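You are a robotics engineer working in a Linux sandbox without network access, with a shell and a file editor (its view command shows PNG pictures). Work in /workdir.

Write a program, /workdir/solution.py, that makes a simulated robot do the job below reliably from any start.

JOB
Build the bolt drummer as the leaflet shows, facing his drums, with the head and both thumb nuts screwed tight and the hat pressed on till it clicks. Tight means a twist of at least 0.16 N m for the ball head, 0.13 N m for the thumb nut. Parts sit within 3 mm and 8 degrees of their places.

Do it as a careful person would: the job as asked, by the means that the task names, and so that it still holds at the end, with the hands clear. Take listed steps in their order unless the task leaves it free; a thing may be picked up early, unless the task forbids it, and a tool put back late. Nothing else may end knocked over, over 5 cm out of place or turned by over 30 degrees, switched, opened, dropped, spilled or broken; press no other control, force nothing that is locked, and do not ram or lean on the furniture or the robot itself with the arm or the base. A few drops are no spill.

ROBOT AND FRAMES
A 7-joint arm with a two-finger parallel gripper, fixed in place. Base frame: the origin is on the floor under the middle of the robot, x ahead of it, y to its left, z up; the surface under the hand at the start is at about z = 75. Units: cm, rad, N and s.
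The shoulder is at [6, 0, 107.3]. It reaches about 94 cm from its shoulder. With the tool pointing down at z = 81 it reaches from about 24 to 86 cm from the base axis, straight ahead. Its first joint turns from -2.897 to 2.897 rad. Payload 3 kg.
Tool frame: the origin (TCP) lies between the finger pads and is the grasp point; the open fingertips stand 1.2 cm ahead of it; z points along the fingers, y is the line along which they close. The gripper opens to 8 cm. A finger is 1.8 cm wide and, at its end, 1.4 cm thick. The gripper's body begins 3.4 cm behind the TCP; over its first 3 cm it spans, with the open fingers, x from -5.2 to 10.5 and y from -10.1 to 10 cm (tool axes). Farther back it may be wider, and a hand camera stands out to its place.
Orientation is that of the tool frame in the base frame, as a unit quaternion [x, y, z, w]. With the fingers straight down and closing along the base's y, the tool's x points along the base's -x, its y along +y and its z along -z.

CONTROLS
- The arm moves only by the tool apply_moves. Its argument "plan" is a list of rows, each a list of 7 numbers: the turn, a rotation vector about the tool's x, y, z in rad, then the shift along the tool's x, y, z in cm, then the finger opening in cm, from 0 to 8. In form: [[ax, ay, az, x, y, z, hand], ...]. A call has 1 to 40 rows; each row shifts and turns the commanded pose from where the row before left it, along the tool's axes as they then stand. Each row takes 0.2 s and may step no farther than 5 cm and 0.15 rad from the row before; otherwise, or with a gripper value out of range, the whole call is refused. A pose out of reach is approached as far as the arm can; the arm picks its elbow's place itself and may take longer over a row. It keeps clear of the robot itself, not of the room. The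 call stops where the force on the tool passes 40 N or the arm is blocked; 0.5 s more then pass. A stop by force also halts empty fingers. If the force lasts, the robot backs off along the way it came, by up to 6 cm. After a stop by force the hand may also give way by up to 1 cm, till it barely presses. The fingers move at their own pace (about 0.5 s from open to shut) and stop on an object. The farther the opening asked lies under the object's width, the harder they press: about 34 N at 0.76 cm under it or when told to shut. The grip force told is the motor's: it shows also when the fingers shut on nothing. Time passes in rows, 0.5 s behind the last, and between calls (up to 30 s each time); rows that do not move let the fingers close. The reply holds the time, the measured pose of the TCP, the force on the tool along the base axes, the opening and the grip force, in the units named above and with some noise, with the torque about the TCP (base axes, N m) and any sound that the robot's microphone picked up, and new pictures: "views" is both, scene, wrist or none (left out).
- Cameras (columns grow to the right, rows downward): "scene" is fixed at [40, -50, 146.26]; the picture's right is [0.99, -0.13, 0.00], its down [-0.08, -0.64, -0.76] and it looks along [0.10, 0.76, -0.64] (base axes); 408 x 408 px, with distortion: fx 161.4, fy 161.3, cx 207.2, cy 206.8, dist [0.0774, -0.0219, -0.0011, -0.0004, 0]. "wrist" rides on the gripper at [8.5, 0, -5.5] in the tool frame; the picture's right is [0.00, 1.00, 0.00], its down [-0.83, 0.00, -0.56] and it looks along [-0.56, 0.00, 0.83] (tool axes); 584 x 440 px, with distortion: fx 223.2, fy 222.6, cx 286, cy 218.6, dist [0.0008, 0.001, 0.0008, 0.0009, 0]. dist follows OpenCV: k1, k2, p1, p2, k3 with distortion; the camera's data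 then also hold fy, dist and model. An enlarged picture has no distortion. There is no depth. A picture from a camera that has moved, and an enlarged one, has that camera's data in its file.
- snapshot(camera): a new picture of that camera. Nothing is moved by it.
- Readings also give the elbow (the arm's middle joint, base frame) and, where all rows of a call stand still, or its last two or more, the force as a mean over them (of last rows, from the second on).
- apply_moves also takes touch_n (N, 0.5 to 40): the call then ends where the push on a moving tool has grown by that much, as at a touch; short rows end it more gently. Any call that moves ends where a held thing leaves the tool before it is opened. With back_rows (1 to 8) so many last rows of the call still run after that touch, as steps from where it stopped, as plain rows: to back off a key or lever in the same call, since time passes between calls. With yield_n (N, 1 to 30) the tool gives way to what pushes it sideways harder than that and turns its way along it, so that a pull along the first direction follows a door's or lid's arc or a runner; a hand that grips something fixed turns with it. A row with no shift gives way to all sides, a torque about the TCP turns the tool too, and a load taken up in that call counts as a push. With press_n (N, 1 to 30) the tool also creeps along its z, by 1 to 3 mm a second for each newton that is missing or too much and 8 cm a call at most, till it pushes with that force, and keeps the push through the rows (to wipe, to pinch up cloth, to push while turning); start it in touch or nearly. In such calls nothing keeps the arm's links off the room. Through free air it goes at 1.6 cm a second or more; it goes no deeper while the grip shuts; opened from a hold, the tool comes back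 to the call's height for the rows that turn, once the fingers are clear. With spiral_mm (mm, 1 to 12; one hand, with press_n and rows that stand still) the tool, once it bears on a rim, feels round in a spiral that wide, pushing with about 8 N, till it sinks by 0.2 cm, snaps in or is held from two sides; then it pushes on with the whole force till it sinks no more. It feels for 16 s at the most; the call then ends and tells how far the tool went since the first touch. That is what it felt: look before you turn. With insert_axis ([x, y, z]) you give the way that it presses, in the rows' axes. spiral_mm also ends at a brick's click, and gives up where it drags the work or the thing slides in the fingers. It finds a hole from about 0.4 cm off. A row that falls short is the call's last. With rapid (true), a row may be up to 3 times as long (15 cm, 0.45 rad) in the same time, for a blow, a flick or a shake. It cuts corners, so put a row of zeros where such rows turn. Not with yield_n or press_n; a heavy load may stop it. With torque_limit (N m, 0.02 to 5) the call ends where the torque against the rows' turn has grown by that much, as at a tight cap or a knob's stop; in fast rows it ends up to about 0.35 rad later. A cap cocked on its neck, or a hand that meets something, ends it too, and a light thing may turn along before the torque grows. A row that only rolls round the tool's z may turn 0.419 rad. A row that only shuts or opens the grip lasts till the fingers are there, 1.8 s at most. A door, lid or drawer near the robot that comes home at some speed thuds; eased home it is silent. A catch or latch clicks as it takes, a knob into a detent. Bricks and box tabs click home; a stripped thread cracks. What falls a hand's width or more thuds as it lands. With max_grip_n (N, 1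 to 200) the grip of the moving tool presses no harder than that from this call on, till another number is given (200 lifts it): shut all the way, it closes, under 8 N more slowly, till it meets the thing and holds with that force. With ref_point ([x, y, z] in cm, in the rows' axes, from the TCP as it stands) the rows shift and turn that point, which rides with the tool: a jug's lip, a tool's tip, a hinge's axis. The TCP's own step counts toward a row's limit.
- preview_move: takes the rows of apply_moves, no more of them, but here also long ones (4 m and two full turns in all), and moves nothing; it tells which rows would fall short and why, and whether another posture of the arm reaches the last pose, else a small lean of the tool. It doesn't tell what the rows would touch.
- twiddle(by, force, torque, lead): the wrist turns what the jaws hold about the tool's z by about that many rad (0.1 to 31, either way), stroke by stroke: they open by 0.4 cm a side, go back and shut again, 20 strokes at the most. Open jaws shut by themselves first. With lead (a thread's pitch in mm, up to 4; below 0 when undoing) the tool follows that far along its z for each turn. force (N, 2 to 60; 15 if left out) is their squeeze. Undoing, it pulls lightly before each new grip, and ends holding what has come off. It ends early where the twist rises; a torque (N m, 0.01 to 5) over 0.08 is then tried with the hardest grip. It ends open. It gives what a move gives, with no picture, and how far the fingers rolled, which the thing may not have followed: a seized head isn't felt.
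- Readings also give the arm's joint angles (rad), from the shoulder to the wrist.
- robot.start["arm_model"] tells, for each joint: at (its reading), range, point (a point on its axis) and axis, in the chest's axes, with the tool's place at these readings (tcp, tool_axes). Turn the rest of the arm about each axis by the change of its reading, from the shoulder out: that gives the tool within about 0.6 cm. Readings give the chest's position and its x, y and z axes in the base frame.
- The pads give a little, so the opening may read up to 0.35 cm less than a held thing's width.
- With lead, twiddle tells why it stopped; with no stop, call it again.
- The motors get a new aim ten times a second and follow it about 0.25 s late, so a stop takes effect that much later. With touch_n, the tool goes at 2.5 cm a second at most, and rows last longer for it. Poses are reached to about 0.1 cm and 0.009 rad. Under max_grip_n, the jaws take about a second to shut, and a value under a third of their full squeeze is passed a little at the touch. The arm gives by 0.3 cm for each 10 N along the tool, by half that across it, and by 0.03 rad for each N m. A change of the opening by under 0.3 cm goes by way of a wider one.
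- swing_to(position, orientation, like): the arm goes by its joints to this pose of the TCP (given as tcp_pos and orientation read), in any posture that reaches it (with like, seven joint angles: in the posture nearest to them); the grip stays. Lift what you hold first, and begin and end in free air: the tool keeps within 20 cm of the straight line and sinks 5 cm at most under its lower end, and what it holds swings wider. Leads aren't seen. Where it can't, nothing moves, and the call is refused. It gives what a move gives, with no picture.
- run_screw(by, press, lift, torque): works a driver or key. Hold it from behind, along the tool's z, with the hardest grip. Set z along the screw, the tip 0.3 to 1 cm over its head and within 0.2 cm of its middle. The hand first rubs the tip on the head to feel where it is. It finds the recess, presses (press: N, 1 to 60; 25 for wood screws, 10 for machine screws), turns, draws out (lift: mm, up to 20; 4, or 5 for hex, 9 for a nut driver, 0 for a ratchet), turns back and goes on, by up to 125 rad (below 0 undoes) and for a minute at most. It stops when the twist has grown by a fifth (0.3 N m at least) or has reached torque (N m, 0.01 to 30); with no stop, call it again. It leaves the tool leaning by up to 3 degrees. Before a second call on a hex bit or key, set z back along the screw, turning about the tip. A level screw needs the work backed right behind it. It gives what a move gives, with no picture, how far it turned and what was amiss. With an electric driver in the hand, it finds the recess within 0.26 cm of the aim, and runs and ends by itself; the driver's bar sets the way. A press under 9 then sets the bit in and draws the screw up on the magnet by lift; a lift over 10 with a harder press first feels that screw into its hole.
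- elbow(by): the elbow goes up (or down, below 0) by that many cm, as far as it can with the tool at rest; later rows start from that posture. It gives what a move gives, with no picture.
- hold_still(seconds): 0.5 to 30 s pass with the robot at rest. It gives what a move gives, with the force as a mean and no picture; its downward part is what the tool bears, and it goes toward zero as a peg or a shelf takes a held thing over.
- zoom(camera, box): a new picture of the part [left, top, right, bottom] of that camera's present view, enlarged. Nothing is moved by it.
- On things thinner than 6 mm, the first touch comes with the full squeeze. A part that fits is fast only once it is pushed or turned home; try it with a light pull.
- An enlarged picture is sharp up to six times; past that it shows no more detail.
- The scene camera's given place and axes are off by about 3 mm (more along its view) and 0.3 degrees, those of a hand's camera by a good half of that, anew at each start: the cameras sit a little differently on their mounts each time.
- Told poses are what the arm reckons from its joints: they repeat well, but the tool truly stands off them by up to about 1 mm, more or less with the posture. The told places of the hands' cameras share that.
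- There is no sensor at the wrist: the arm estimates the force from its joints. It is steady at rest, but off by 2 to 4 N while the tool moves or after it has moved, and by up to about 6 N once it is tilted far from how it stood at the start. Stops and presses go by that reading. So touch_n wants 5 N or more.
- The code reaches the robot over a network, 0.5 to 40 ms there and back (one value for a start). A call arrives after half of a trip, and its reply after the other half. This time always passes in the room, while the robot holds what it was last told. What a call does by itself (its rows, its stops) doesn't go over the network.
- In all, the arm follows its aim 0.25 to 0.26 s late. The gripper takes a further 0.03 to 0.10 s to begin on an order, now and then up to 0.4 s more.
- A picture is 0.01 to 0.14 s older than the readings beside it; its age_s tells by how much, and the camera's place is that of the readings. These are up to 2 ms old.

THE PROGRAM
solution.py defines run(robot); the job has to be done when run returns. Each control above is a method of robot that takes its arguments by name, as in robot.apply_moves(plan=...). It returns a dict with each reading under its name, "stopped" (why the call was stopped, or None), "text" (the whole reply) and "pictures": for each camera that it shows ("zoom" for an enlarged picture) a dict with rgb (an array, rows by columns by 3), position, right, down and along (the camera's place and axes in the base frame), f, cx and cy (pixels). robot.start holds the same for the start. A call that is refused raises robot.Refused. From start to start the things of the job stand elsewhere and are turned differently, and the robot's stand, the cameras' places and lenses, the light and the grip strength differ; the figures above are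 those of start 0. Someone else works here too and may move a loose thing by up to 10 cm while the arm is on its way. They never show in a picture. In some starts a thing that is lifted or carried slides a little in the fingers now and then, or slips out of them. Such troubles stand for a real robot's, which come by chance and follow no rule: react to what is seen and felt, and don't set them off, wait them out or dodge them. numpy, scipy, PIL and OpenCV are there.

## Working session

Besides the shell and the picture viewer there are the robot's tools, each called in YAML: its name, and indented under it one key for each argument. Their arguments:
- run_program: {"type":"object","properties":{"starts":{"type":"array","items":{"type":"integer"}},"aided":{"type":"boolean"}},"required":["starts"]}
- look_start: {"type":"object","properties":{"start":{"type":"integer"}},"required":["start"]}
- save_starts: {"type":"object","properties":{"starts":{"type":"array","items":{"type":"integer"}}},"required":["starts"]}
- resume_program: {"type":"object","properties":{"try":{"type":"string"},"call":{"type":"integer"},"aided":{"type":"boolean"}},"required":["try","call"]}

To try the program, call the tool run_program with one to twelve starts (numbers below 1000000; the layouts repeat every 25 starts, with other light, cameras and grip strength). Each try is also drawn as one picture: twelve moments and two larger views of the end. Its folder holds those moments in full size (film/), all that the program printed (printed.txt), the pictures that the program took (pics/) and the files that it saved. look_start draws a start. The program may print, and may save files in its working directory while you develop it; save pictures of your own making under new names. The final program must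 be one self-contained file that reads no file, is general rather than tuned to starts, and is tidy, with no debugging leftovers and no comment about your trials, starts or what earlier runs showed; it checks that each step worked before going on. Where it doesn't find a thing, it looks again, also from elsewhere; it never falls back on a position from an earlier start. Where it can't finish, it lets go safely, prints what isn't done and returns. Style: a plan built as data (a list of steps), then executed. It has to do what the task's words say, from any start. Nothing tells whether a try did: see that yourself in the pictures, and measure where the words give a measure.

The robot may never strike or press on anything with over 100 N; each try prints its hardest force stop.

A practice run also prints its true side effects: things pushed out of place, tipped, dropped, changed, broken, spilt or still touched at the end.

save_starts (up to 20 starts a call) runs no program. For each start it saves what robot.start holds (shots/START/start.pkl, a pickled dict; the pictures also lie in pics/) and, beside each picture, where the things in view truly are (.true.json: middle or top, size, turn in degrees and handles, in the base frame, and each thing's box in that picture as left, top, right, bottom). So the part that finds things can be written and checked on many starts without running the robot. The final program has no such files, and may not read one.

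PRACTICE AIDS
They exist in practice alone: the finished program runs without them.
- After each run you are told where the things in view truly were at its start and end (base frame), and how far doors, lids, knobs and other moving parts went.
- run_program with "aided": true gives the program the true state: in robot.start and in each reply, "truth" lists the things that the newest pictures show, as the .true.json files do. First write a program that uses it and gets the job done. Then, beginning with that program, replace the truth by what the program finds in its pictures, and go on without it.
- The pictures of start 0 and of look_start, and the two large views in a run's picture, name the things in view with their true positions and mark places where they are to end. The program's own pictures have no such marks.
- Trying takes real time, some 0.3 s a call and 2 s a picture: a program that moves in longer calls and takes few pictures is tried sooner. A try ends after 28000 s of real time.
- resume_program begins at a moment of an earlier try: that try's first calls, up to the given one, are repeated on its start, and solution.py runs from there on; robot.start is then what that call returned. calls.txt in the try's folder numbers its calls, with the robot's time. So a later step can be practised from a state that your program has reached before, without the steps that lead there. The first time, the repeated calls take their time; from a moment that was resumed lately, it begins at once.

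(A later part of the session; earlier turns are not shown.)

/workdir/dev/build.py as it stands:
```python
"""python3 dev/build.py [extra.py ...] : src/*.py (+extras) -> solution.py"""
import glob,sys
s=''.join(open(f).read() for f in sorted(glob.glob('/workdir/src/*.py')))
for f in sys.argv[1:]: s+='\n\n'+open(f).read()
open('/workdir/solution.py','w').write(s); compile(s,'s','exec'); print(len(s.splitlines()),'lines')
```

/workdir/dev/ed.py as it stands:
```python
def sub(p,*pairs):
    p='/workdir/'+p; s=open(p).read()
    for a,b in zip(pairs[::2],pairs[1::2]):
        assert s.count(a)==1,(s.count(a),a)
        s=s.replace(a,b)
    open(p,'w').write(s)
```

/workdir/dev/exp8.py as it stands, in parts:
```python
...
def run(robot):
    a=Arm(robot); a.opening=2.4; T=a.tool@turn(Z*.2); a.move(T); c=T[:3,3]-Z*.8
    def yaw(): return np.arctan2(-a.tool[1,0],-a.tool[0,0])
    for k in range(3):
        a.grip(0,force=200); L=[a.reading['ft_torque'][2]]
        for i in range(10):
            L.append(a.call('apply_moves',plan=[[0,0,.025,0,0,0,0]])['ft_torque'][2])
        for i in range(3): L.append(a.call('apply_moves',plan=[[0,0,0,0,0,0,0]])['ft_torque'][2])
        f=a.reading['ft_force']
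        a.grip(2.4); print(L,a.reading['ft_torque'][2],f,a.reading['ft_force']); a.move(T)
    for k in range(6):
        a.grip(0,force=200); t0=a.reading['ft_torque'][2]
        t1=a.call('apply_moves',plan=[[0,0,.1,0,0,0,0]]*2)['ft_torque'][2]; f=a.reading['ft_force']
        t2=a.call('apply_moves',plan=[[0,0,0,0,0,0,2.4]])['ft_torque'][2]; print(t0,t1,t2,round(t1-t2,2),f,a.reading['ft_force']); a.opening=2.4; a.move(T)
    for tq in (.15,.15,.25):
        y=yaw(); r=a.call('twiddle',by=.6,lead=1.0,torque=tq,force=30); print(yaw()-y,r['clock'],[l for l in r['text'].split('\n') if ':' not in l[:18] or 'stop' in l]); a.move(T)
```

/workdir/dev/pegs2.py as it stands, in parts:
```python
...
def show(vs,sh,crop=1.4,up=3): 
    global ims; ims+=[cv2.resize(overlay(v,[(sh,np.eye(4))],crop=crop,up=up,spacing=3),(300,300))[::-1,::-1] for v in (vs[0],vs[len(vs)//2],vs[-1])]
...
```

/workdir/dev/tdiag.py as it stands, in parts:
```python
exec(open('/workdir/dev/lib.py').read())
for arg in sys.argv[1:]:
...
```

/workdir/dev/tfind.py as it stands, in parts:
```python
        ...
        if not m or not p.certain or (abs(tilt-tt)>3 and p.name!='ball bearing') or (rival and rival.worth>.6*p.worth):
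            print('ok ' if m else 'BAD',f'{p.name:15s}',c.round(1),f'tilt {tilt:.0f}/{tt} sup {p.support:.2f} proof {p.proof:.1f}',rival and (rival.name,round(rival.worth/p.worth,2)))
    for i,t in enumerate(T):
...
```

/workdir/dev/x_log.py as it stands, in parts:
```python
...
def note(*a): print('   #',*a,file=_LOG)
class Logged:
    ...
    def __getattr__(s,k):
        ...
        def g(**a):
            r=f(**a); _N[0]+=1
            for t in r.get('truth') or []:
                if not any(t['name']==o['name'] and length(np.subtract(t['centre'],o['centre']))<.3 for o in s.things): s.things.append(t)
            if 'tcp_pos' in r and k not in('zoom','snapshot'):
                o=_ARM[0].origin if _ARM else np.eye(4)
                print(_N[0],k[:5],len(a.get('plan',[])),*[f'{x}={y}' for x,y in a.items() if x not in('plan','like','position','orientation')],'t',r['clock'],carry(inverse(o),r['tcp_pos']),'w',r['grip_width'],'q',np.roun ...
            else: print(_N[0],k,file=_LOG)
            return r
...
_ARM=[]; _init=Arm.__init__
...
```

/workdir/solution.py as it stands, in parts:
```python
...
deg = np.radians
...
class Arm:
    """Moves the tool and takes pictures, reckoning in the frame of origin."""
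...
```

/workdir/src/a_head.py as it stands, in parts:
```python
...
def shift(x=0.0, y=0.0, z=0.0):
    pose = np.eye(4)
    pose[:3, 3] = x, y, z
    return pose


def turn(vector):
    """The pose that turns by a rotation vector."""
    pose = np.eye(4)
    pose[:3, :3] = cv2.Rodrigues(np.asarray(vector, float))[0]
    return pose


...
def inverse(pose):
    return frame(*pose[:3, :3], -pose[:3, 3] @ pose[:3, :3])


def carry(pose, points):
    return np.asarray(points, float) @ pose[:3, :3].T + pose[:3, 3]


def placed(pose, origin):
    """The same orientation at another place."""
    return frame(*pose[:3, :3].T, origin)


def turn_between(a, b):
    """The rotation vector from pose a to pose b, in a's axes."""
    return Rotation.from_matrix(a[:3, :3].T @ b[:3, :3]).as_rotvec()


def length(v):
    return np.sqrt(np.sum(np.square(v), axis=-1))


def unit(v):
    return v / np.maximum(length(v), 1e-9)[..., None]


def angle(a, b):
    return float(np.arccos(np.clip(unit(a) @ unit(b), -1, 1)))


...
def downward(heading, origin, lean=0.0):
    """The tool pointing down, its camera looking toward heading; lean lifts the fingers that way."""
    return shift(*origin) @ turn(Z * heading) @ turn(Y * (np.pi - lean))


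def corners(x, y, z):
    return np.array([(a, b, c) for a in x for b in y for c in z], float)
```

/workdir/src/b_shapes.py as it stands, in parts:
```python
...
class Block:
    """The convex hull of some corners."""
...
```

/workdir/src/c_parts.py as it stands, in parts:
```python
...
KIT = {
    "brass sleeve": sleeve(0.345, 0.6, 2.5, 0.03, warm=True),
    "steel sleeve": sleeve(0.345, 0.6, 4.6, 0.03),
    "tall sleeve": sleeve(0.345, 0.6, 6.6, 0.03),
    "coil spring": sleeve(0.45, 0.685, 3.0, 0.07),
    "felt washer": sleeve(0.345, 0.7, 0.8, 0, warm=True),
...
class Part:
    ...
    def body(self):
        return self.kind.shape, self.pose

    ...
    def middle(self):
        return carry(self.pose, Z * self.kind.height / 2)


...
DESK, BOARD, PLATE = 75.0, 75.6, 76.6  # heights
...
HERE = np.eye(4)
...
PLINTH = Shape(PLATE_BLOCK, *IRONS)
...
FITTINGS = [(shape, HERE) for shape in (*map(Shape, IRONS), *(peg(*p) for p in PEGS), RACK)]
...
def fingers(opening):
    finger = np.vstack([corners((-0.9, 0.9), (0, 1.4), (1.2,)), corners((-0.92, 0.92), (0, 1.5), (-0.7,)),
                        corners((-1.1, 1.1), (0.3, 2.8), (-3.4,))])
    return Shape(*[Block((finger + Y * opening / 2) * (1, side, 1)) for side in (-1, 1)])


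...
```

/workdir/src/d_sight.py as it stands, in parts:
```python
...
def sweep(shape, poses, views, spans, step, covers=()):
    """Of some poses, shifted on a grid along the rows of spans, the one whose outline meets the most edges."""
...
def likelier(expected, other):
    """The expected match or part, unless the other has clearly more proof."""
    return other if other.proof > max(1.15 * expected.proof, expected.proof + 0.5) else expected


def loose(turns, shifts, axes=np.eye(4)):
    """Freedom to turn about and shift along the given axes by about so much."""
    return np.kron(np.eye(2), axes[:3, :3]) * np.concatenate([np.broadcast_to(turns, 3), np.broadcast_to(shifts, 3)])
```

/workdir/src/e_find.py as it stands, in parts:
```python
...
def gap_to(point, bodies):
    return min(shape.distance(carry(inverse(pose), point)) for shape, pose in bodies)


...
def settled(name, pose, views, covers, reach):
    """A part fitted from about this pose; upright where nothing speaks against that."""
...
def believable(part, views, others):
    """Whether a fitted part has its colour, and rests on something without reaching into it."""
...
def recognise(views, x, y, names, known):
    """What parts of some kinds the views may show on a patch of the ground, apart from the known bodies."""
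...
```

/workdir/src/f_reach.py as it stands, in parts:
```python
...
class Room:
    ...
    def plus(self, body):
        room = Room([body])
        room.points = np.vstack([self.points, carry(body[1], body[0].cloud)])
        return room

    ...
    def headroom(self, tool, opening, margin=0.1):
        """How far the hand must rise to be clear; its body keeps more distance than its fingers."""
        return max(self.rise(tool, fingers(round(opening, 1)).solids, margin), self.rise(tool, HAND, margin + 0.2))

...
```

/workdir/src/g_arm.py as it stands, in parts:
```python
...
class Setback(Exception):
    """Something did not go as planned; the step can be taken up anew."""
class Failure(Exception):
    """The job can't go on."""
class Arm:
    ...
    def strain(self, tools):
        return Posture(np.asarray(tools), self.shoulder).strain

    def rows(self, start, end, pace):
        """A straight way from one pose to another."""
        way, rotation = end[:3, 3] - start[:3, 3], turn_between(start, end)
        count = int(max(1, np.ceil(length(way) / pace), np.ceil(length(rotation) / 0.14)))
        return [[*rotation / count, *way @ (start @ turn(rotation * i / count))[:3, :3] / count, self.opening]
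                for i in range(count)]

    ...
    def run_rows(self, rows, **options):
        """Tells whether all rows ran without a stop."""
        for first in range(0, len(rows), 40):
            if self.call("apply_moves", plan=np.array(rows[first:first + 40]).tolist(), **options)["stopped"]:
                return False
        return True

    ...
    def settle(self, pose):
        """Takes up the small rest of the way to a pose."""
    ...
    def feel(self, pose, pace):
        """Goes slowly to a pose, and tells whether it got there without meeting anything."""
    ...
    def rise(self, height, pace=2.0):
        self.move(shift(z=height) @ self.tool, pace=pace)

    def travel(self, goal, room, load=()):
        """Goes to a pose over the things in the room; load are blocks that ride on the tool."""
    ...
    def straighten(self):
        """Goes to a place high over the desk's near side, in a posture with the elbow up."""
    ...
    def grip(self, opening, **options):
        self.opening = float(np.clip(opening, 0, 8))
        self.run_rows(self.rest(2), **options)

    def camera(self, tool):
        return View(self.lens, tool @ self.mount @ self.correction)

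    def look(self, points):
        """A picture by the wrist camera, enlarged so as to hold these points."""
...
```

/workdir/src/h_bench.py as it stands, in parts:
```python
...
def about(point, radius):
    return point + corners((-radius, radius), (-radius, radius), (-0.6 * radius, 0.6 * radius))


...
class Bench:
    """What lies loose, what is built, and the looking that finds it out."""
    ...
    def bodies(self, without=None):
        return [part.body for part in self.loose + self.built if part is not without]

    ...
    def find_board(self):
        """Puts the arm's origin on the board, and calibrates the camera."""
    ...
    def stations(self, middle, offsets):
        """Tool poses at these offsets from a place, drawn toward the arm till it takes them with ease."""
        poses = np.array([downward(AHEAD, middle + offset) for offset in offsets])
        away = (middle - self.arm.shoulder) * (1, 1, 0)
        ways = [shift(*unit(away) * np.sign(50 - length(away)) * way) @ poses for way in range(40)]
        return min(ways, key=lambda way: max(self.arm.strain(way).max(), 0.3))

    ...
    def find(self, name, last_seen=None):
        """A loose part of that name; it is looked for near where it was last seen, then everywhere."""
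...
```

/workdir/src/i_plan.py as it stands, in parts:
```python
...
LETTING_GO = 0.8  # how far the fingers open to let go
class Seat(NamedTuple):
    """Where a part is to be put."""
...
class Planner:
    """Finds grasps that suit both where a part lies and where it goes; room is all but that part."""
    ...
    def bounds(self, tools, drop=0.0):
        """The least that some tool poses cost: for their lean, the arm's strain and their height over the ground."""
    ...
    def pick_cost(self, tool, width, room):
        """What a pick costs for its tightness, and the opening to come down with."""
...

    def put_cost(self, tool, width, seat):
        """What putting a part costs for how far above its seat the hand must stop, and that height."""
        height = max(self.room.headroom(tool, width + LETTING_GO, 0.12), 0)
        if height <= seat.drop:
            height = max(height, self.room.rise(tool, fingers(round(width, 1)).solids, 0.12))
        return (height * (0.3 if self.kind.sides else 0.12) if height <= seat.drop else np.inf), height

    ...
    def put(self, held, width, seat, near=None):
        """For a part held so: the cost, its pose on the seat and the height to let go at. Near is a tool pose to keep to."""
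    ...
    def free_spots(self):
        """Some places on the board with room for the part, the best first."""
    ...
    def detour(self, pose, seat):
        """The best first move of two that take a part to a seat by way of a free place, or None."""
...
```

```bash
cd /workdir && cat > src/j_build.py <<'EOF'


# ---------------------------------------------------------------- handling the parts

CARRYING, HARDEST = 20, 200  # grips
SIDESTEPS = [(-6.5, 0, -1), (0, 6, -1), (0, -6, -1), (4, 0, -4)]  # to a second place to look from, in the tool's axes
NUDGES = [(0, 0), (0.1, 0), (-0.1, 0), (0, 0.1), (0, -0.1)]  # tries at a post, along and across the camera's view


class Hold(NamedTuple):
    """A part in the fingers."""
    name: str
    pose: np.ndarray  # in the tool's frame
    width: float

    @property
    def kind(self):
        return KIT[self.name]

    @property
    def load(self):
        cloud = self.kind.shape.cloud
        return [Block(carry(self.pose, corners(*zip(cloud.min(0), cloud.max(0)))))]


class Handler:
    """Picks parts up and puts them down."""

    def __init__(self, arm, bench):
        self.arm, self.bench, self.hold, self.shunned, self.last_seen = arm, bench, None, [], None

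    def planner(self, name, part=None):
        return Planner(KIT[name], self.bench.room(part), self.arm.shoulder, self.shunned)

    def look_twice(self, near, points):
        """Views of some points from a place to the side of a tool pose, and then from that pose."""
        arm, room, load, views = self.arm, self.bench.room(), self.hold.load if self.hold else (), []
        fars = [shift(z=3) @ near @ shift(*step) for step in SIDESTEPS]
        fars = [shift(z=max(room.headroom(far, 8, 1.2), room.rise(far, load, 1.5), 0)) @ far for far in fars]
        for pose in fars[np.argmin(np.minimum(arm.strain(fars), 9) + (0, 0.8, 0.8, 1.5))], near:
            arm.travel(pose, room, load)
            views.append(arm.look(points))
        return views

    def fetch(self, name, seat):
        """Takes a loose part in a grasp that suits its seat; where there is none, it first lays the part otherwise."""
        for _ in range(4):
            if self.arm.crooked:
                self.arm.straighten()
            part = self.bench.find(name, self.last_seen)
            self.last_seen = part.middle
            move, opening = self.approach(part, seat)
            self.pick(part, move.grasp, opening)
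            if move.seat is seat:
                return
            self.park(move.seat)
        raise Setback("it can't be laid so as to suit its seat")

    def plan(self, part, seat):
        planner = self.planner(part.name, part)
        move = planner.move(part.pose, seat)
        if move is None or move.cost > 7:
            move = planner.detour(part.pose, seat) or move
        return move

    def approach(self, part, seat):
        """Goes over a part and measures it there; tells the move to make with it, and the opening to take it with."""
        arm, move = self.arm, self.plan(part, seat)
        for _ in range(3):
            arm.opening = min(move.grasp.width + 2.5, 8) if move else 8.0
            near = shift(z=5) @ part.pose @ move.grasp.pose if move else self.bench.stations(part.middle, [Z * 8])[0]
            self.inspect(part, near)
            planner = self.planner(part.name, part)
            for again in (False, True):
                move = self.plan(part, seat) if again else move
                opening = move and planner.opening(part, move.grasp)
                if opening and np.abs(shift(z=5) @ part.pose @ move.grasp.pose - near)[:3, :3].max() < 0.3:
                    return move, opening
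            if move is None:
                break
        raise Setback("there is no way to take it")

    def inspect(self, part, near):
        """Measures a loose part anew from close by; where it is not there, it is struck off."""
        bench, shape = self.bench, part.kind.shape
        views = self.look_twice(near, about(carry(part.pose, shape.centre), shape.radius + 1))
        covers = FITTINGS + bench.bodies(part)
        swept = sweep(shape, [part.pose], views, (1.2 * X, 1.2 * Y), 0.1, covers)
        seen = likelier(*(settled(part.name, pose, views, covers, 0.25) for pose in (part.pose, swept)))
        if not seen.certain:
            x, y = part.middle[:2, None] + (-1.5, 1.5)
            rivals = recognise(views, x, y, sorted({part.name, *bench.missing}), bench.bodies(part))
            seen = likelier(seen, max(rivals, key=lambda rival: rival.worth, default=seen))
        still_there = fit(seen.kind.shape, seen.pose, views[1:], loose(0.001, 0.001), 0.01, covers).support > 0.22
        if not (seen.name == part.name and still_there and believable(seen, views, covers)):
            bench.loose.remove(part)
            bench.mistaken.append(part)
            raise Setback("it is not where it was seen")
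        part.pose, part.support, part.proof = seen.pose, seen.support, seen.proof

    def pick(self, part, grasp, opening):
        arm, tool = self.arm, part.pose @ grasp.pose
        arm.opening = opening
        arm.move(shift(z=5) @ tool, shift(z=2.5) @ tool, pace=2.0)
        arm.settle(shift(z=2.5) @ tool)
        arm.feel(tool, 0.3)
        self.shunned.append(tool)
        if length(arm.tool[:3, 3] - tool[:3, 3]) > 0.25:
            raise Setback("the fingers met something on their way down")
        arm.grip(0, max_grip_n=CARRYING)
        if not grasp.width - 0.5 < arm.width < grasp.width + 0.35:
            arm.grip(opening)
            raise Setback("the fingers did not close on it")
        self.shunned.pop()
        self.bench.loose.remove(part)
        self.hold = Hold(part.name, inverse(arm.tool) @ part.pose, grasp.width)
        arm.rise(1.5, pace=0.5)
        self.check_hold()

    def check_hold(self):
        if self.arm.width < 0.3:
            self.hold, self.last_seen = None, self.arm.tool[:3, 3]
            raise Setback("it slipped from the fingers")

    def measure_hold(self, view):
        """Settles how the part lies in the fingers, where it may have slid or swung."""
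        tool, shape = self.arm.tool, self.hold.kind.shape
        guesses = [tool @ turn(Y * swing) @ self.hold.pose for swing in np.arange(-0.7, 0.71, 0.07)]
        swept = sweep(shape, guesses, [view], tool[:3, [0, 2]].T, 0.1)
        freedom = loose((0.02, 0.06, 0.02), (0.1, 0.03, 0.1), tool)
        match = likelier(*(fit(shape, pose, [view], freedom, 0.2, pivot=tool[:3, 3])
                           for pose in (tool @ self.hold.pose, swept)))
        if match.support > 0.2:
            self.hold = self.hold._replace(pose=inverse(tool) @ match.pose)

    def measure_post(self, views, tip):
        """Moves the arm's origin so that the post or stud with that tip is where the views show it."""
        shape, pose = next((part.body for part in self.bench.built if gap_to(tip, [part.body]) < 0.1), (PLINTH, HERE))
        covers = [body for body in self.bench.bodies() if body[0] is not shape]
        views[-1].covers.append((self.hold.kind.shape, self.arm.tool @ self.hold.pose))
        swept = sweep(shape, [pose], views, (0.6 * X, 0.6 * Y), 0.06, covers)
        match = likelier(*(fit(shape, start, views, loose(0.001, 0.1), 0.15, covers, tip) for start in (pose, swept)))
        if match.support > 0.15:
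            self.arm.origin = self.arm.origin @ shift(*(carry(match.pose @ inverse(pose), tip) - tip)[:2])

    def seating(self, seat, near=None):
        """The tool's pose with the held part on a seat, and how far above that to let go."""
        _, pose, height = self.planner(self.hold.name).put(self.hold.pose, self.hold.width, seat, near)
        if pose is None:
            raise Setback("it lies in the fingers so that it can't be put there")
        return pose @ inverse(self.hold.pose), height

    def aim(self, seat):
        """Carries the part over a seat and measures both; tells their seating."""
        kind, tool = self.hold.kind, self.seating(seat, self.arm.tool if self.over(seat) else None)[0]
        trunk = carry(seat.pose, kind.trunk)
        tip, over = np.append(trunk.mean(0)[:2], trunk[:, 2].min() + seat.lead), shift(z=seat.lead + 1.6)
        views = self.look_twice(over @ tool, np.vstack([about(tip, 2.2), carry(over @ seat.pose, kind.shape.cloud)]))
        self.check_hold()
        self.measure_hold(views[1])
        if seat.lead:
            self.measure_post(views, tip)
        return self.seating(seat, tool)

    def over(self, seat):
        return length((self.arm.tool @ self.hold.pose - seat.pose)[:2, 3]) < 1

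    def enter(self, seat):
        """Brings the held part onto the end of its post; tells their seating."""
        arm = self.arm
        for nudge in NUDGES:
            tool, height = self.aim(seat)
            along = unit((arm.camera(tool).eye - tool[:3, 3]) * (1, 1, 0))
            tool = shift(*nudge[0] * along + nudge[1] * np.cross(Z, along)) @ tool
            arm.move(shift(z=seat.lead + 1.6) @ tool, shift(z=seat.lead + 0.4) @ tool, pace=1.0)
            arm.settle(shift(z=seat.lead + 0.4) @ tool)
            arm.feel(shift(z=max(seat.lead - 0.7, height)) @ tool, 0.12)
            self.check_hold()
            if arm.tool[2, 3] - tool[2, 3] < seat.lead - min(0.42, 0.55 * seat.lead):
                return tool, height
            arm.move(shift(z=seat.lead + 1.6) @ tool, pace=1.0)
        raise Setback("it does not go onto its post")

    def let_go(self):
        """Opens the fingers and lifts them a little."""
        self.arm.grip(self.arm.width + LETTING_GO + 0.08)
        self.hold = None
        self.arm.rise(1.5, pace=0.5)

    def park(self, seat):
        """Puts the held part down on the board."""
        tool, height = self.aim(seat)
        self.arm.move(shift(z=1.6) @ tool)
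        self.arm.feel(shift(z=height + 0.03) @ tool, 0.15)
        self.check_hold()
        part = Part(self.hold.name, self.arm.tool @ self.hold.pose)
        self.bench.loose.append(part)
        self.last_seen = part.middle
        self.let_go()

    def set_down(self):
        """Puts the held part down on a free place of the board, however it lies in the fingers."""
        arm, room, hold = self.arm, self.bench.room(), self.hold
        spots = self.planner(hold.name).free_spots()
        tools = [shift(*spot) @ turn(Z * yaw) @ placed(arm.tool, 8 * Z) for spot in spots for yaw in np.arange(-3, 3, 0.5)]
        heights = np.array([room.headroom(tool, hold.width + LETTING_GO) for tool in tools])
        best = np.argmin(np.minimum(arm.strain(tools), 9) + heights)
        lowest = carry(tools[best] @ hold.pose, hold.kind.shape.cloud)[:, 2].min()
        arm.travel(tools[best], room, hold.load)
        arm.feel(shift(z=max(heights[best], BOARD - lowest - 0.3)) @ tools[best], 0.25)
        self.last_seen = arm.tool[:3, 3]
        self.let_go()

    def recover(self):
        """Leaves the hand empty and clear of everything."""
        for _ in range(3):
            with suppress(Setback):
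                if self.hold:
                    self.check_hold()
                    self.set_down()
                return self.arm.rise(max(self.bench.room().headroom(self.arm.tool, self.arm.width, 2.0), 3.0))
            with suppress(Setback):
                self.arm.straighten()


# ---------------------------------------------------------------- building

class Thread(NamedTuple):
    pitch: float
    entry: float  # how far above its seat the part takes
    grip: float  # how far above its seat the fingers turn it
    spare: float  # turns beyond its seat that quick strokes may go
    stroke: float  # the length of the strokes that tighten it
    twist: float  # what the wrist is to feel at the end of several of them


class Step(NamedTuple):
    action: str  # a method of Builder
    name: str  # of the part
    seat: Seat
    thread: Thread = None


class Builder(Handler):
    """Carries out steps."""

    def __init__(self, arm, bench):
        super().__init__(arm, bench)
        self.part = None  # the step's part, once it is on its post

    def do(self, step):
        self.part, self.shunned, self.last_seen = None, [], None
        for _ in range(7):
            try:
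                return getattr(self, step.action)(step)
            except Setback as setback:
                print(f"{step.name}: {setback}")
                self.recover()
        raise Failure(f"the {step.name} could not be put on")

    def put_on(self, name, seat):
        """Fetches a part and lets it down its post, unless that is done."""
        if not self.part:
            self.fetch(name, seat)
            tool, height = self.enter(seat)
            self.arm.feel(shift(z=height + 0.03) @ tool, 0.3)
            self.leave(Part(name, tool @ self.hold.pose))

    def leave(self, part):
        self.part = part
        self.bench.built.append(part)
        self.let_go()

    def take_back(self, trouble):
        """Counts the step's part as loose again."""
        self.bench.built.remove(self.part)
        self.bench.loose.append(self.part)
        self.part = None
        raise Setback(trouble)

    def gauge(self, seat):
        """Measures the step's part on its post; tells how far it is above a seat, or None where it doesn't show."""
        arm, part, shape = self.arm, self.part, self.part.kind.shape
        arm.rise(max(seat.pose[2, 3] + seat.lead + part.kind.height + 2.5 - arm.tool[2, 3], 1.0))
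        view = arm.look(np.vstack([about(carry(shift(z=z) @ seat.pose, shape.centre), shape.radius) for z in (0, seat.lead)]))
        covers, rest = FITTINGS + self.bench.bodies(part), placed(part.pose, seat.pose[:3, 3])
        yaws = np.arange(-0.5, 0.51, 0.1) if part.kind.sides else [0]
        swept = sweep(shape, [shift(z=seat.lead / 2) @ rest @ turn(Z * yaw) for yaw in yaws], [view],
                      [Z * (seat.lead / 2 + 0.3)], 0.06, covers)
        freedom = loose((0.02, 0.02, 0.08), (0.03, 0.03, 0.15))
        match = likelier(*(fit(shape, pose, [view], freedom, 0.15, covers, pose[:3, 3]) for pose in (rest, swept)))
        if match.support < 0.22:
            return None
        part.pose = match.pose
        return part.pose[2, 3] - seat.pose[2, 3]

    def slide_on(self, step):
        self.put_on(step.name, step.seat)
        height = self.gauge(step.seat)
        if height is None:
            return
        if height > 0.3:
            self.take_back("it hangs above its seat")
        if self.part.kind.sides == 1 and length(turn_between(step.seat.pose, self.part.pose)) > deg(4.5):
            self.take_back("it has turned on its way down")

    def press_on(self, step):
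        arm = self.arm
        if not self.part:
            self.fetch(step.name, step.seat)
            arm.clicked = False
            tool, _ = self.enter(step.seat)
            self.press(shift(z=-0.8) @ tool)
            self.leave(Part(step.name, tool @ self.hold.pose))
        if self.gauge(step.seat) is None and not arm.clicked:
            self.take_back("it is not on its stud")
        if not arm.clicked:
            top = self.bench.stations(carry(step.seat.pose, Z * self.part.kind.height), [Z * 1.2])[0]
            arm.opening = 0.0
            arm.travel(shift(z=1.5) @ top, self.bench.room())
            self.press(shift(z=-0.8) @ top)
            arm.rise(2.0)
        if not arm.clicked:
            raise Setback("it has not clicked")

    def press(self, limit):
        """Goes down in small steps till something clicks or bears hard, or down to a limit."""
        arm = self.arm
        free = arm.reading["ft_force"][2]
        for _ in range(int((arm.tool[2, 3] - limit[2, 3]) / 0.1)):
            if arm.clicked or arm.reading["ft_force"][2] - free > 20:
                return
            arm.run_rows(arm.rows(arm.tool, shift(z=-0.1) @ arm.tool, 1.0))

    def screw_on(self, step):
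        seat, thread = step.seat, step.thread
        self.put_on(step.name, Seat(shift(z=thread.entry) @ seat.pose, seat.lead - thread.entry))
        height = self.gauge(seat)
        if height is None:
            self.take_back("it is not on its post")
        wrench = Wrench(self.arm, self.bench.room(self.part), self.part, seat.pose[2, 3] + thread.grip)
        wrench.take_up(self.bench.room())
        wrench.run_down(2 * np.pi * (min(height, thread.entry) / thread.pitch + thread.spare))
        tight = wrench.tighten(thread.stroke, thread.twist)
        self.arm.rise(1.5, pace=0.5)
        if not tight:
            raise Setback("it is not yet tight")
        if (self.gauge(seat) or 0) > 0.25:
            raise Setback("it binds above its seat")


class Wrench:
    """The upright hand turning a part on its post, stroke by stroke, within the angle that is free for it."""

    def __init__(self, arm, room, part, z):
        self.arm, width = arm, part.kind.pinches[0][2]
        self.shut, self.opened = max(width - 1.0, 0), width + 0.6
        out = part.pose[:3, 3] - arm.shoulder
        tools = [downward(np.arctan2(out[1], out[0]) - roll, (*part.pose[:2, 3], z)) for roll in np.arange(-3.2, 1.7, 0.05)]
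        free = np.isfinite(arm.strain(tools)) & [room.headroom(tool, self.opened, 0.15) <= 0 for tool in tools]
        runs = [list(run) for is_free, run in groupby(range(len(tools)), free.__getitem__) if is_free]
        run = max(runs, key=len, default=[])
        if len(run) < 8:
            raise Failure(f"there is no room to turn the {part.name}")
        spare = max((len(run) - 60) // 2, 0)
        self.start, self.angle = tools[run[spare]], 0.05 * (len(run) - 1 - 2 * spare)

    def take_up(self, room):
        self.arm.opening = self.opened
        self.arm.travel(shift(z=3) @ self.start, room)
        self.arm.settle(shift(z=3) @ self.start)
        self.arm.grip(self.opened, max_grip_n=HARDEST)
        self.arm.feel(self.start, 0.3)
        self.arm.settle(self.start)

    def roll(self, by, opening):
        count = int(np.ceil(abs(by) / 0.4))
        return [[0, 0, by / count, 0, 0, 0, opening]] * count + [[0] * 6 + [opening]]

    def forth(self, by):
        """Grips, bears down a little, and turns."""
        return [[0] * 6 + [self.shut], [0] * 5 + [0.06, self.shut], *self.roll(by, self.shut)]

    def release(self):
        return [[0] * 6 + [self.opened]] * 2

    def back(self, by):
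        return [[0] * 5 + [-0.06, self.opened], *self.roll(-by, self.opened)]

    def run(self, rows):
        if not self.arm.run_rows(rows):
            self.arm.grip(self.opened)
            raise Setback(self.arm.reading["stopped"])

    def run_down(self, angle):
        count = max(int(np.ceil(angle / self.angle)), 0)
        for _ in range(count):
            self.run(self.forth(angle / count) + self.release() + self.back(angle / count))

    def tighten(self, stroke, twist):
        """Turns till the part holds against that twist at the end of three strokes; tells whether it came to that."""
        stroke, twists = min(stroke, self.angle), []
        for count in range(int(12 / stroke)):
            self.run((self.back(stroke) if count else []) + self.forth(stroke))
            held = self.arm.reading["ft_torque"][2]
            self.run(self.release())
            twists.append(held - self.arm.reading["ft_torque"][2])
            if sum(felt > twist for felt in twists[-5:]) >= 3:
                return True
        return False
EOF
cat > src/k_job.py <<'EOF'


# ---------------------------------------------------------------- the job

def on(support, z, name, yaw=0.0, action="slide_on", thread=None):
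    """The step that puts a part over a post or pin (x, y, top) down to height z."""
    x, y, top = support
    return Step(action, name, Seat(shift(x, y, z) @ turn(Z * yaw), top - z - KIT[name].mouth), thread)


CENTRE_POST, LEFT_POST, RIGHT_POST = (0, 8.8, 86.6), (-8.21, 6.6, 83.46), (8.21, 6.6, 84.49)
LEFT_PIN, RIGHT_PIN, CROWN = (-4.2, 3, 80.2), (4.2, 3, 80.2), (0, 8.8, 88.25)
HEAD_THREAD = Thread(pitch=0.125, entry=0.45, grip=1.75, spare=-0.7, stroke=0.4, twist=0.2)
NUT_THREAD = Thread(pitch=0.1, entry=0.62, grip=1.42, spare=1.0, stroke=1.0, twist=0.1)

PLAN = [  # in the leaflet's order
    on(LEFT_PIN, PLATE, "brass sleeve"),
    on(RIGHT_PIN, PLATE, "brass sleeve"),
    on(CENTRE_POST, PLATE, "long nut"),
    Step("slide_on", "ball bearing", Seat(shift(0, 1.3, 78.73) @ turn(X * deg(90)), 0.7)),
    on(CENTRE_POST, 79.6, "wide washer"),
    on(RIGHT_PIN, 79.1, "six-sided drum"),
    on(LEFT_PIN, 79.1, "copper drum"),
    on(CENTRE_POST, 79.85, "leg nut", yaw=deg(1)),  # tightening the head turns both nuts back a little
    on(RIGHT_POST, PLATE, "tall sleeve"),
    on(LEFT_POST, PLATE, "steel sleeve"),
    on(CENTRE_POST, 81.05, "coil spring"),
    on(LEFT_POST, 80.9, "small cymbal"),
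    on(CENTRE_POST, 84.08, "arm nut", yaw=deg(2)),
    on(RIGHT_POST, 82.9, "large cymbal"),
    on(LEFT_POST, 81.35, "felt washer"),
    on(CENTRE_POST, 85.2, "ball head", action="screw_on", thread=HEAD_THREAD),
    on(LEFT_POST, 81.83, "small cymbal"),
    on(CROWN, 87.72, "hat", action="press_on"),
    on(LEFT_POST, 82.27, "thumb nut", action="screw_on", thread=NUT_THREAD),
    on(RIGHT_POST, 83.37, "thumb nut", action="screw_on", thread=NUT_THREAD),
]


def run(robot):
    arm, steps = Arm(robot), list(PLAN)
    builder = Builder(arm, Bench(arm, [step.name for step in steps]))
    try:
        builder.bench.find_board()
        while steps:
            builder.do(steps[0])
            steps.pop(0)
        print("The drummer is built.")
    except (Failure, Setback) as reason:
        print(f"Stopped: {reason}. Not done: {', '.join(step.name for step in steps)}.")
    builder.recover()
    with suppress(Setback):
        arm.straighten()
EOF
cat > /tmp/e2.py <<'EOF'
import sys; sys.path.insert(0,'/workdir/dev')
from ed import sub
sub('src/i_plan.py','''    def put_cost(self''','''    def opening(self, part, grasp):
        """The opening to come down with for a grasp; None where it can't be taken."""
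        tool = part.pose @ grasp.pose
        if np.isfinite(self.bounds(tool[None])[0]):
            return self.pick_cost(tool, grasp.width, self.room.plus(part.body))[1]

    def put_cost(self''')
EOF
python3 /tmp/e2.py
cat > dev/x_trace.py <<'EOF'
import sys
def _fmt(p): return f'{p[:3,3].round(2)} z{p[:3,2].round(2)} yaw {np.degrees(np.arctan2(p[1,0],p[0,0])):.1f}'
_fit=fit; _SAVE=[]
def fit(shape,pose,views,*a,**k):
    m=_fit(shape,pose,views,*a,**k); f=sys._getframe(1)
    while f.f_code.co_name.startswith('<'): f=f.f_back
    n=f.f_code.co_name
    if n in('measure_hold','measure_post','gauge','inspect'):
        piv=f.f_locals.get('tip',carry(pose,shape.centre))
        note(n,f'sup {m.support:.2f} proof {m.proof:.1f} d',(carry(m.pose@inverse(pose),piv)-piv).round(2),'rot',np.degrees(turn_between(pose,m.pose)).round(1),'at',_fmt(m.pose))
    return m
def _wrap(cls,name,before=None,after=None):
    g=getattr(cls,name)
    def h(self,*a,**k):
        if before: before(self,*a,**k)
        t=time.time(); r=g(self,*a,**k)
        if after: after(self,r,time.time()-t,*a,**k)
        return r
    setattr(cls,name,h)
_T0=time.time()
def _state(self,step):
    note('=====',step.name,'call',_N[0],'real',round(time.time()-_T0),'clock',self.arm.reading['clock'])
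    b=self.bench; a=self.arm
    pickle.dump(dict(call=_N[0],step=[s is step for s in PLAN].index(True),origin=a.origin,corr=a.correction,opening=a.opening,shoulder=a.shoulder,loose=[(p.name,p.pose,p.support,p.proof) for p in b.loose],built=[(p.name,p.pose) for p in b.built]),open(f'state{[s is step for s in PLAN].index(True):02d}.pkl','wb'))
_wrap(Builder,'do',before=_state)
_wrap(Bench,'survey',before=lambda s,x,y:note('survey',x,y,s.missing),after=lambda s,r,t,x,y:[note('  ',p.name,_fmt(p.pose),f'{p.support:.2f} {p.proof:.1f}') for p in s.loose]+[note('missing',s.missing,round(t))])
def _lean(T): return round(np.degrees(angle(T[:3,2],-Z)))
_wrap(Handler,'plan',after=lambda s,m,t,part,seat:note('plan',part.name,m and f'cost {m.cost:.1f} w {m.grasp.width} lean {_lean(part.pose@m.grasp.pose)} {"direct" if m.seat is seat else "DETOUR "+_fmt(m.seat.pose)}',f't {t:.1f}'))
_wrap(Handler,'inspect',before=lambda s,p,near:note('inspect',p.name,_fmt(p.pose)),after=lambda s,r,t,p,near:note('seen',_fmt(p.pose),f'sup {p.support:.2f} proof {p.proof:.1f}'))
_wrap(Handler,'seating',after=lambda s,r,t,*a:note('seating lean',_lean(r[0]),'h',round(r[1],2),r[0][:3,3].round(2)))
_wrap(Handler,'recover',before=lambda s:note('RECOVER',repr(sys.exc_info()[1])))
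_wrap(Builder,'gauge',after=lambda s,r,t,seat:note('GAUGE',s.part.name,r and round(r,2),np.degrees(turn_between(seat.pose,s.part.pose)).round(1)))
_wrap(Wrench,'take_up',before=lambda s,room:note('sector',round(s.angle,2)))
def _look(s,v,t,near,points):
    pickle.dump(dict(views=[(x.picture,x.pose,x.covers[0][1]) for x in v],tool=s.arm.tool,width=s.arm.width,hold=s.hold and tuple(s.hold),built=[(p.name,p.pose) for p in s.bench.built],loose=[(p.name,p.pose) for p in s.bench.loose]),open(f'look{_N[0]:04d}.pkl','wb'))
_wrap(Handler,'look_twice',after=_look)
_run=run
def run(robot):
    _run(Logged(robot)); print('real',round(time.time()-_T0),'calls',_N[0],'clock',_ARM[0].reading['clock'])
EOF
sed -i "s/,'f',np.round(r\['ft_force'\]),/,'f',np.round(r['ft_force']),'tz',r['ft_torque'][2],/" dev/x_log.py
python3 dev/build.py dev/x_log.py dev/x_trace.py; df -h /workdir | tail -1; du -sh runs
```

```text
2038 lines
/dev/vda        252G  2.8G   79G   4% /
1.4G	runs
```

run_program:
  starts: [1]

```text
start 1: the program ran to its end; ended at 1633 s after 886 calls; force stops 0; side effects: none; picture: runs/029_start1/film.png
truly, at the start (base frame, cm): long nut middle [41.9, 57.1, 76.5], turned 117.0 degrees; leg nut middle [48.4, 46.1, 76.2], turned -41.0 degrees; coil spring middle [68.3, 14.1, 77.1], turned 100.0 degrees; arm nut middle [65.8, 3.5, 77.6], turned 123.0 degrees; steel sleeve middle [61.2, 8.1, 77.9], turned -45.0 degrees; small cymbal middle [29.3, 46.3, 76.9], turned -45.0 degrees; felt washer middle [38.9, 25.5, 76.8], turned -45.0 degrees; tall sleeve middle [35.7, 42.1, 78.9], turned -45.0 degrees; large cymbal middle [24.7, 38.9, 76.9], turned -45.0 degrees; brass sleeve middle [31.1, 17.9, 76.2], turned 49.0 degrees; brass sleeve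 middle [54.0, -5.4, 76.2], turned -165.0 degrees; copper drum middle [40.9, 18.6, 76.4], turned 76.0 degrees; six-sided drum middle [28.4, 28.1, 76.4], turned 0.0 degrees; ball bearing middle [35.6, 11.4, 77.0], turned -111.0 degrees; ball head middle [55.8, 44.3, 76.5], turned 19.0 degrees; steel hat middle [43.6, 10.5, 76.2], turned 50.0 degrees
truly, at the end (base frame, cm): long nut middle [55.5, 31.4, 78.1], turned -164.0 degrees; wide washer middle [55.5, 31.4, 79.7], turned -90.0 degrees; leg nut middle [54.4, 30.3, 79.0], turned -46.0 degrees; coil spring middle [55.5, 31.4, 82.6], turned 129.0 degrees; arm nut middle [54.0, 29.8, 83.7], turned -45.0 degrees; steel sleeve middle [48.1, 35.4, 78.9], turned -30.0 degrees; small cymbal middle [48.1, 35.4, 82.0], turned -111.0 degrees; small cymbal middle [48.0, 35.4, 81.1], turned 74.0 degrees; tall sleeve middle [59.8, 24.1, 79.9], turned -48.0 degrees; large cymbal middle [59.8, 24.1, 83.1], turned -52.0 degrees; brass sleeve middle [48.5, 30.1, 77.8], turned 5.0 degrees; brass sleeve middle [54.6, 24.3, 77.8], turned -134.0 degrees; copper drum middle [48.5, 30.1, 79.9], turned 92.0 degrees; six-sided drum middle [54.6, 24.3, 79.9], turned 16.0 degrees; ball bearing middle [49.9, 25.6, 78.7], turned -44.0 degrees; ball head middle [55.5, 31.4, 86.7], turned 69.0 degrees
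leg nut: it lies in the fingers so that it can't be put there
thumb nut: it is not yet tight
thumb nut: it is not yet tight
thumb nut: it is not yet tight
thumb nut: it is not yet tight
The drummer is built.
real 4327 calls 886 clock 1633.1
```

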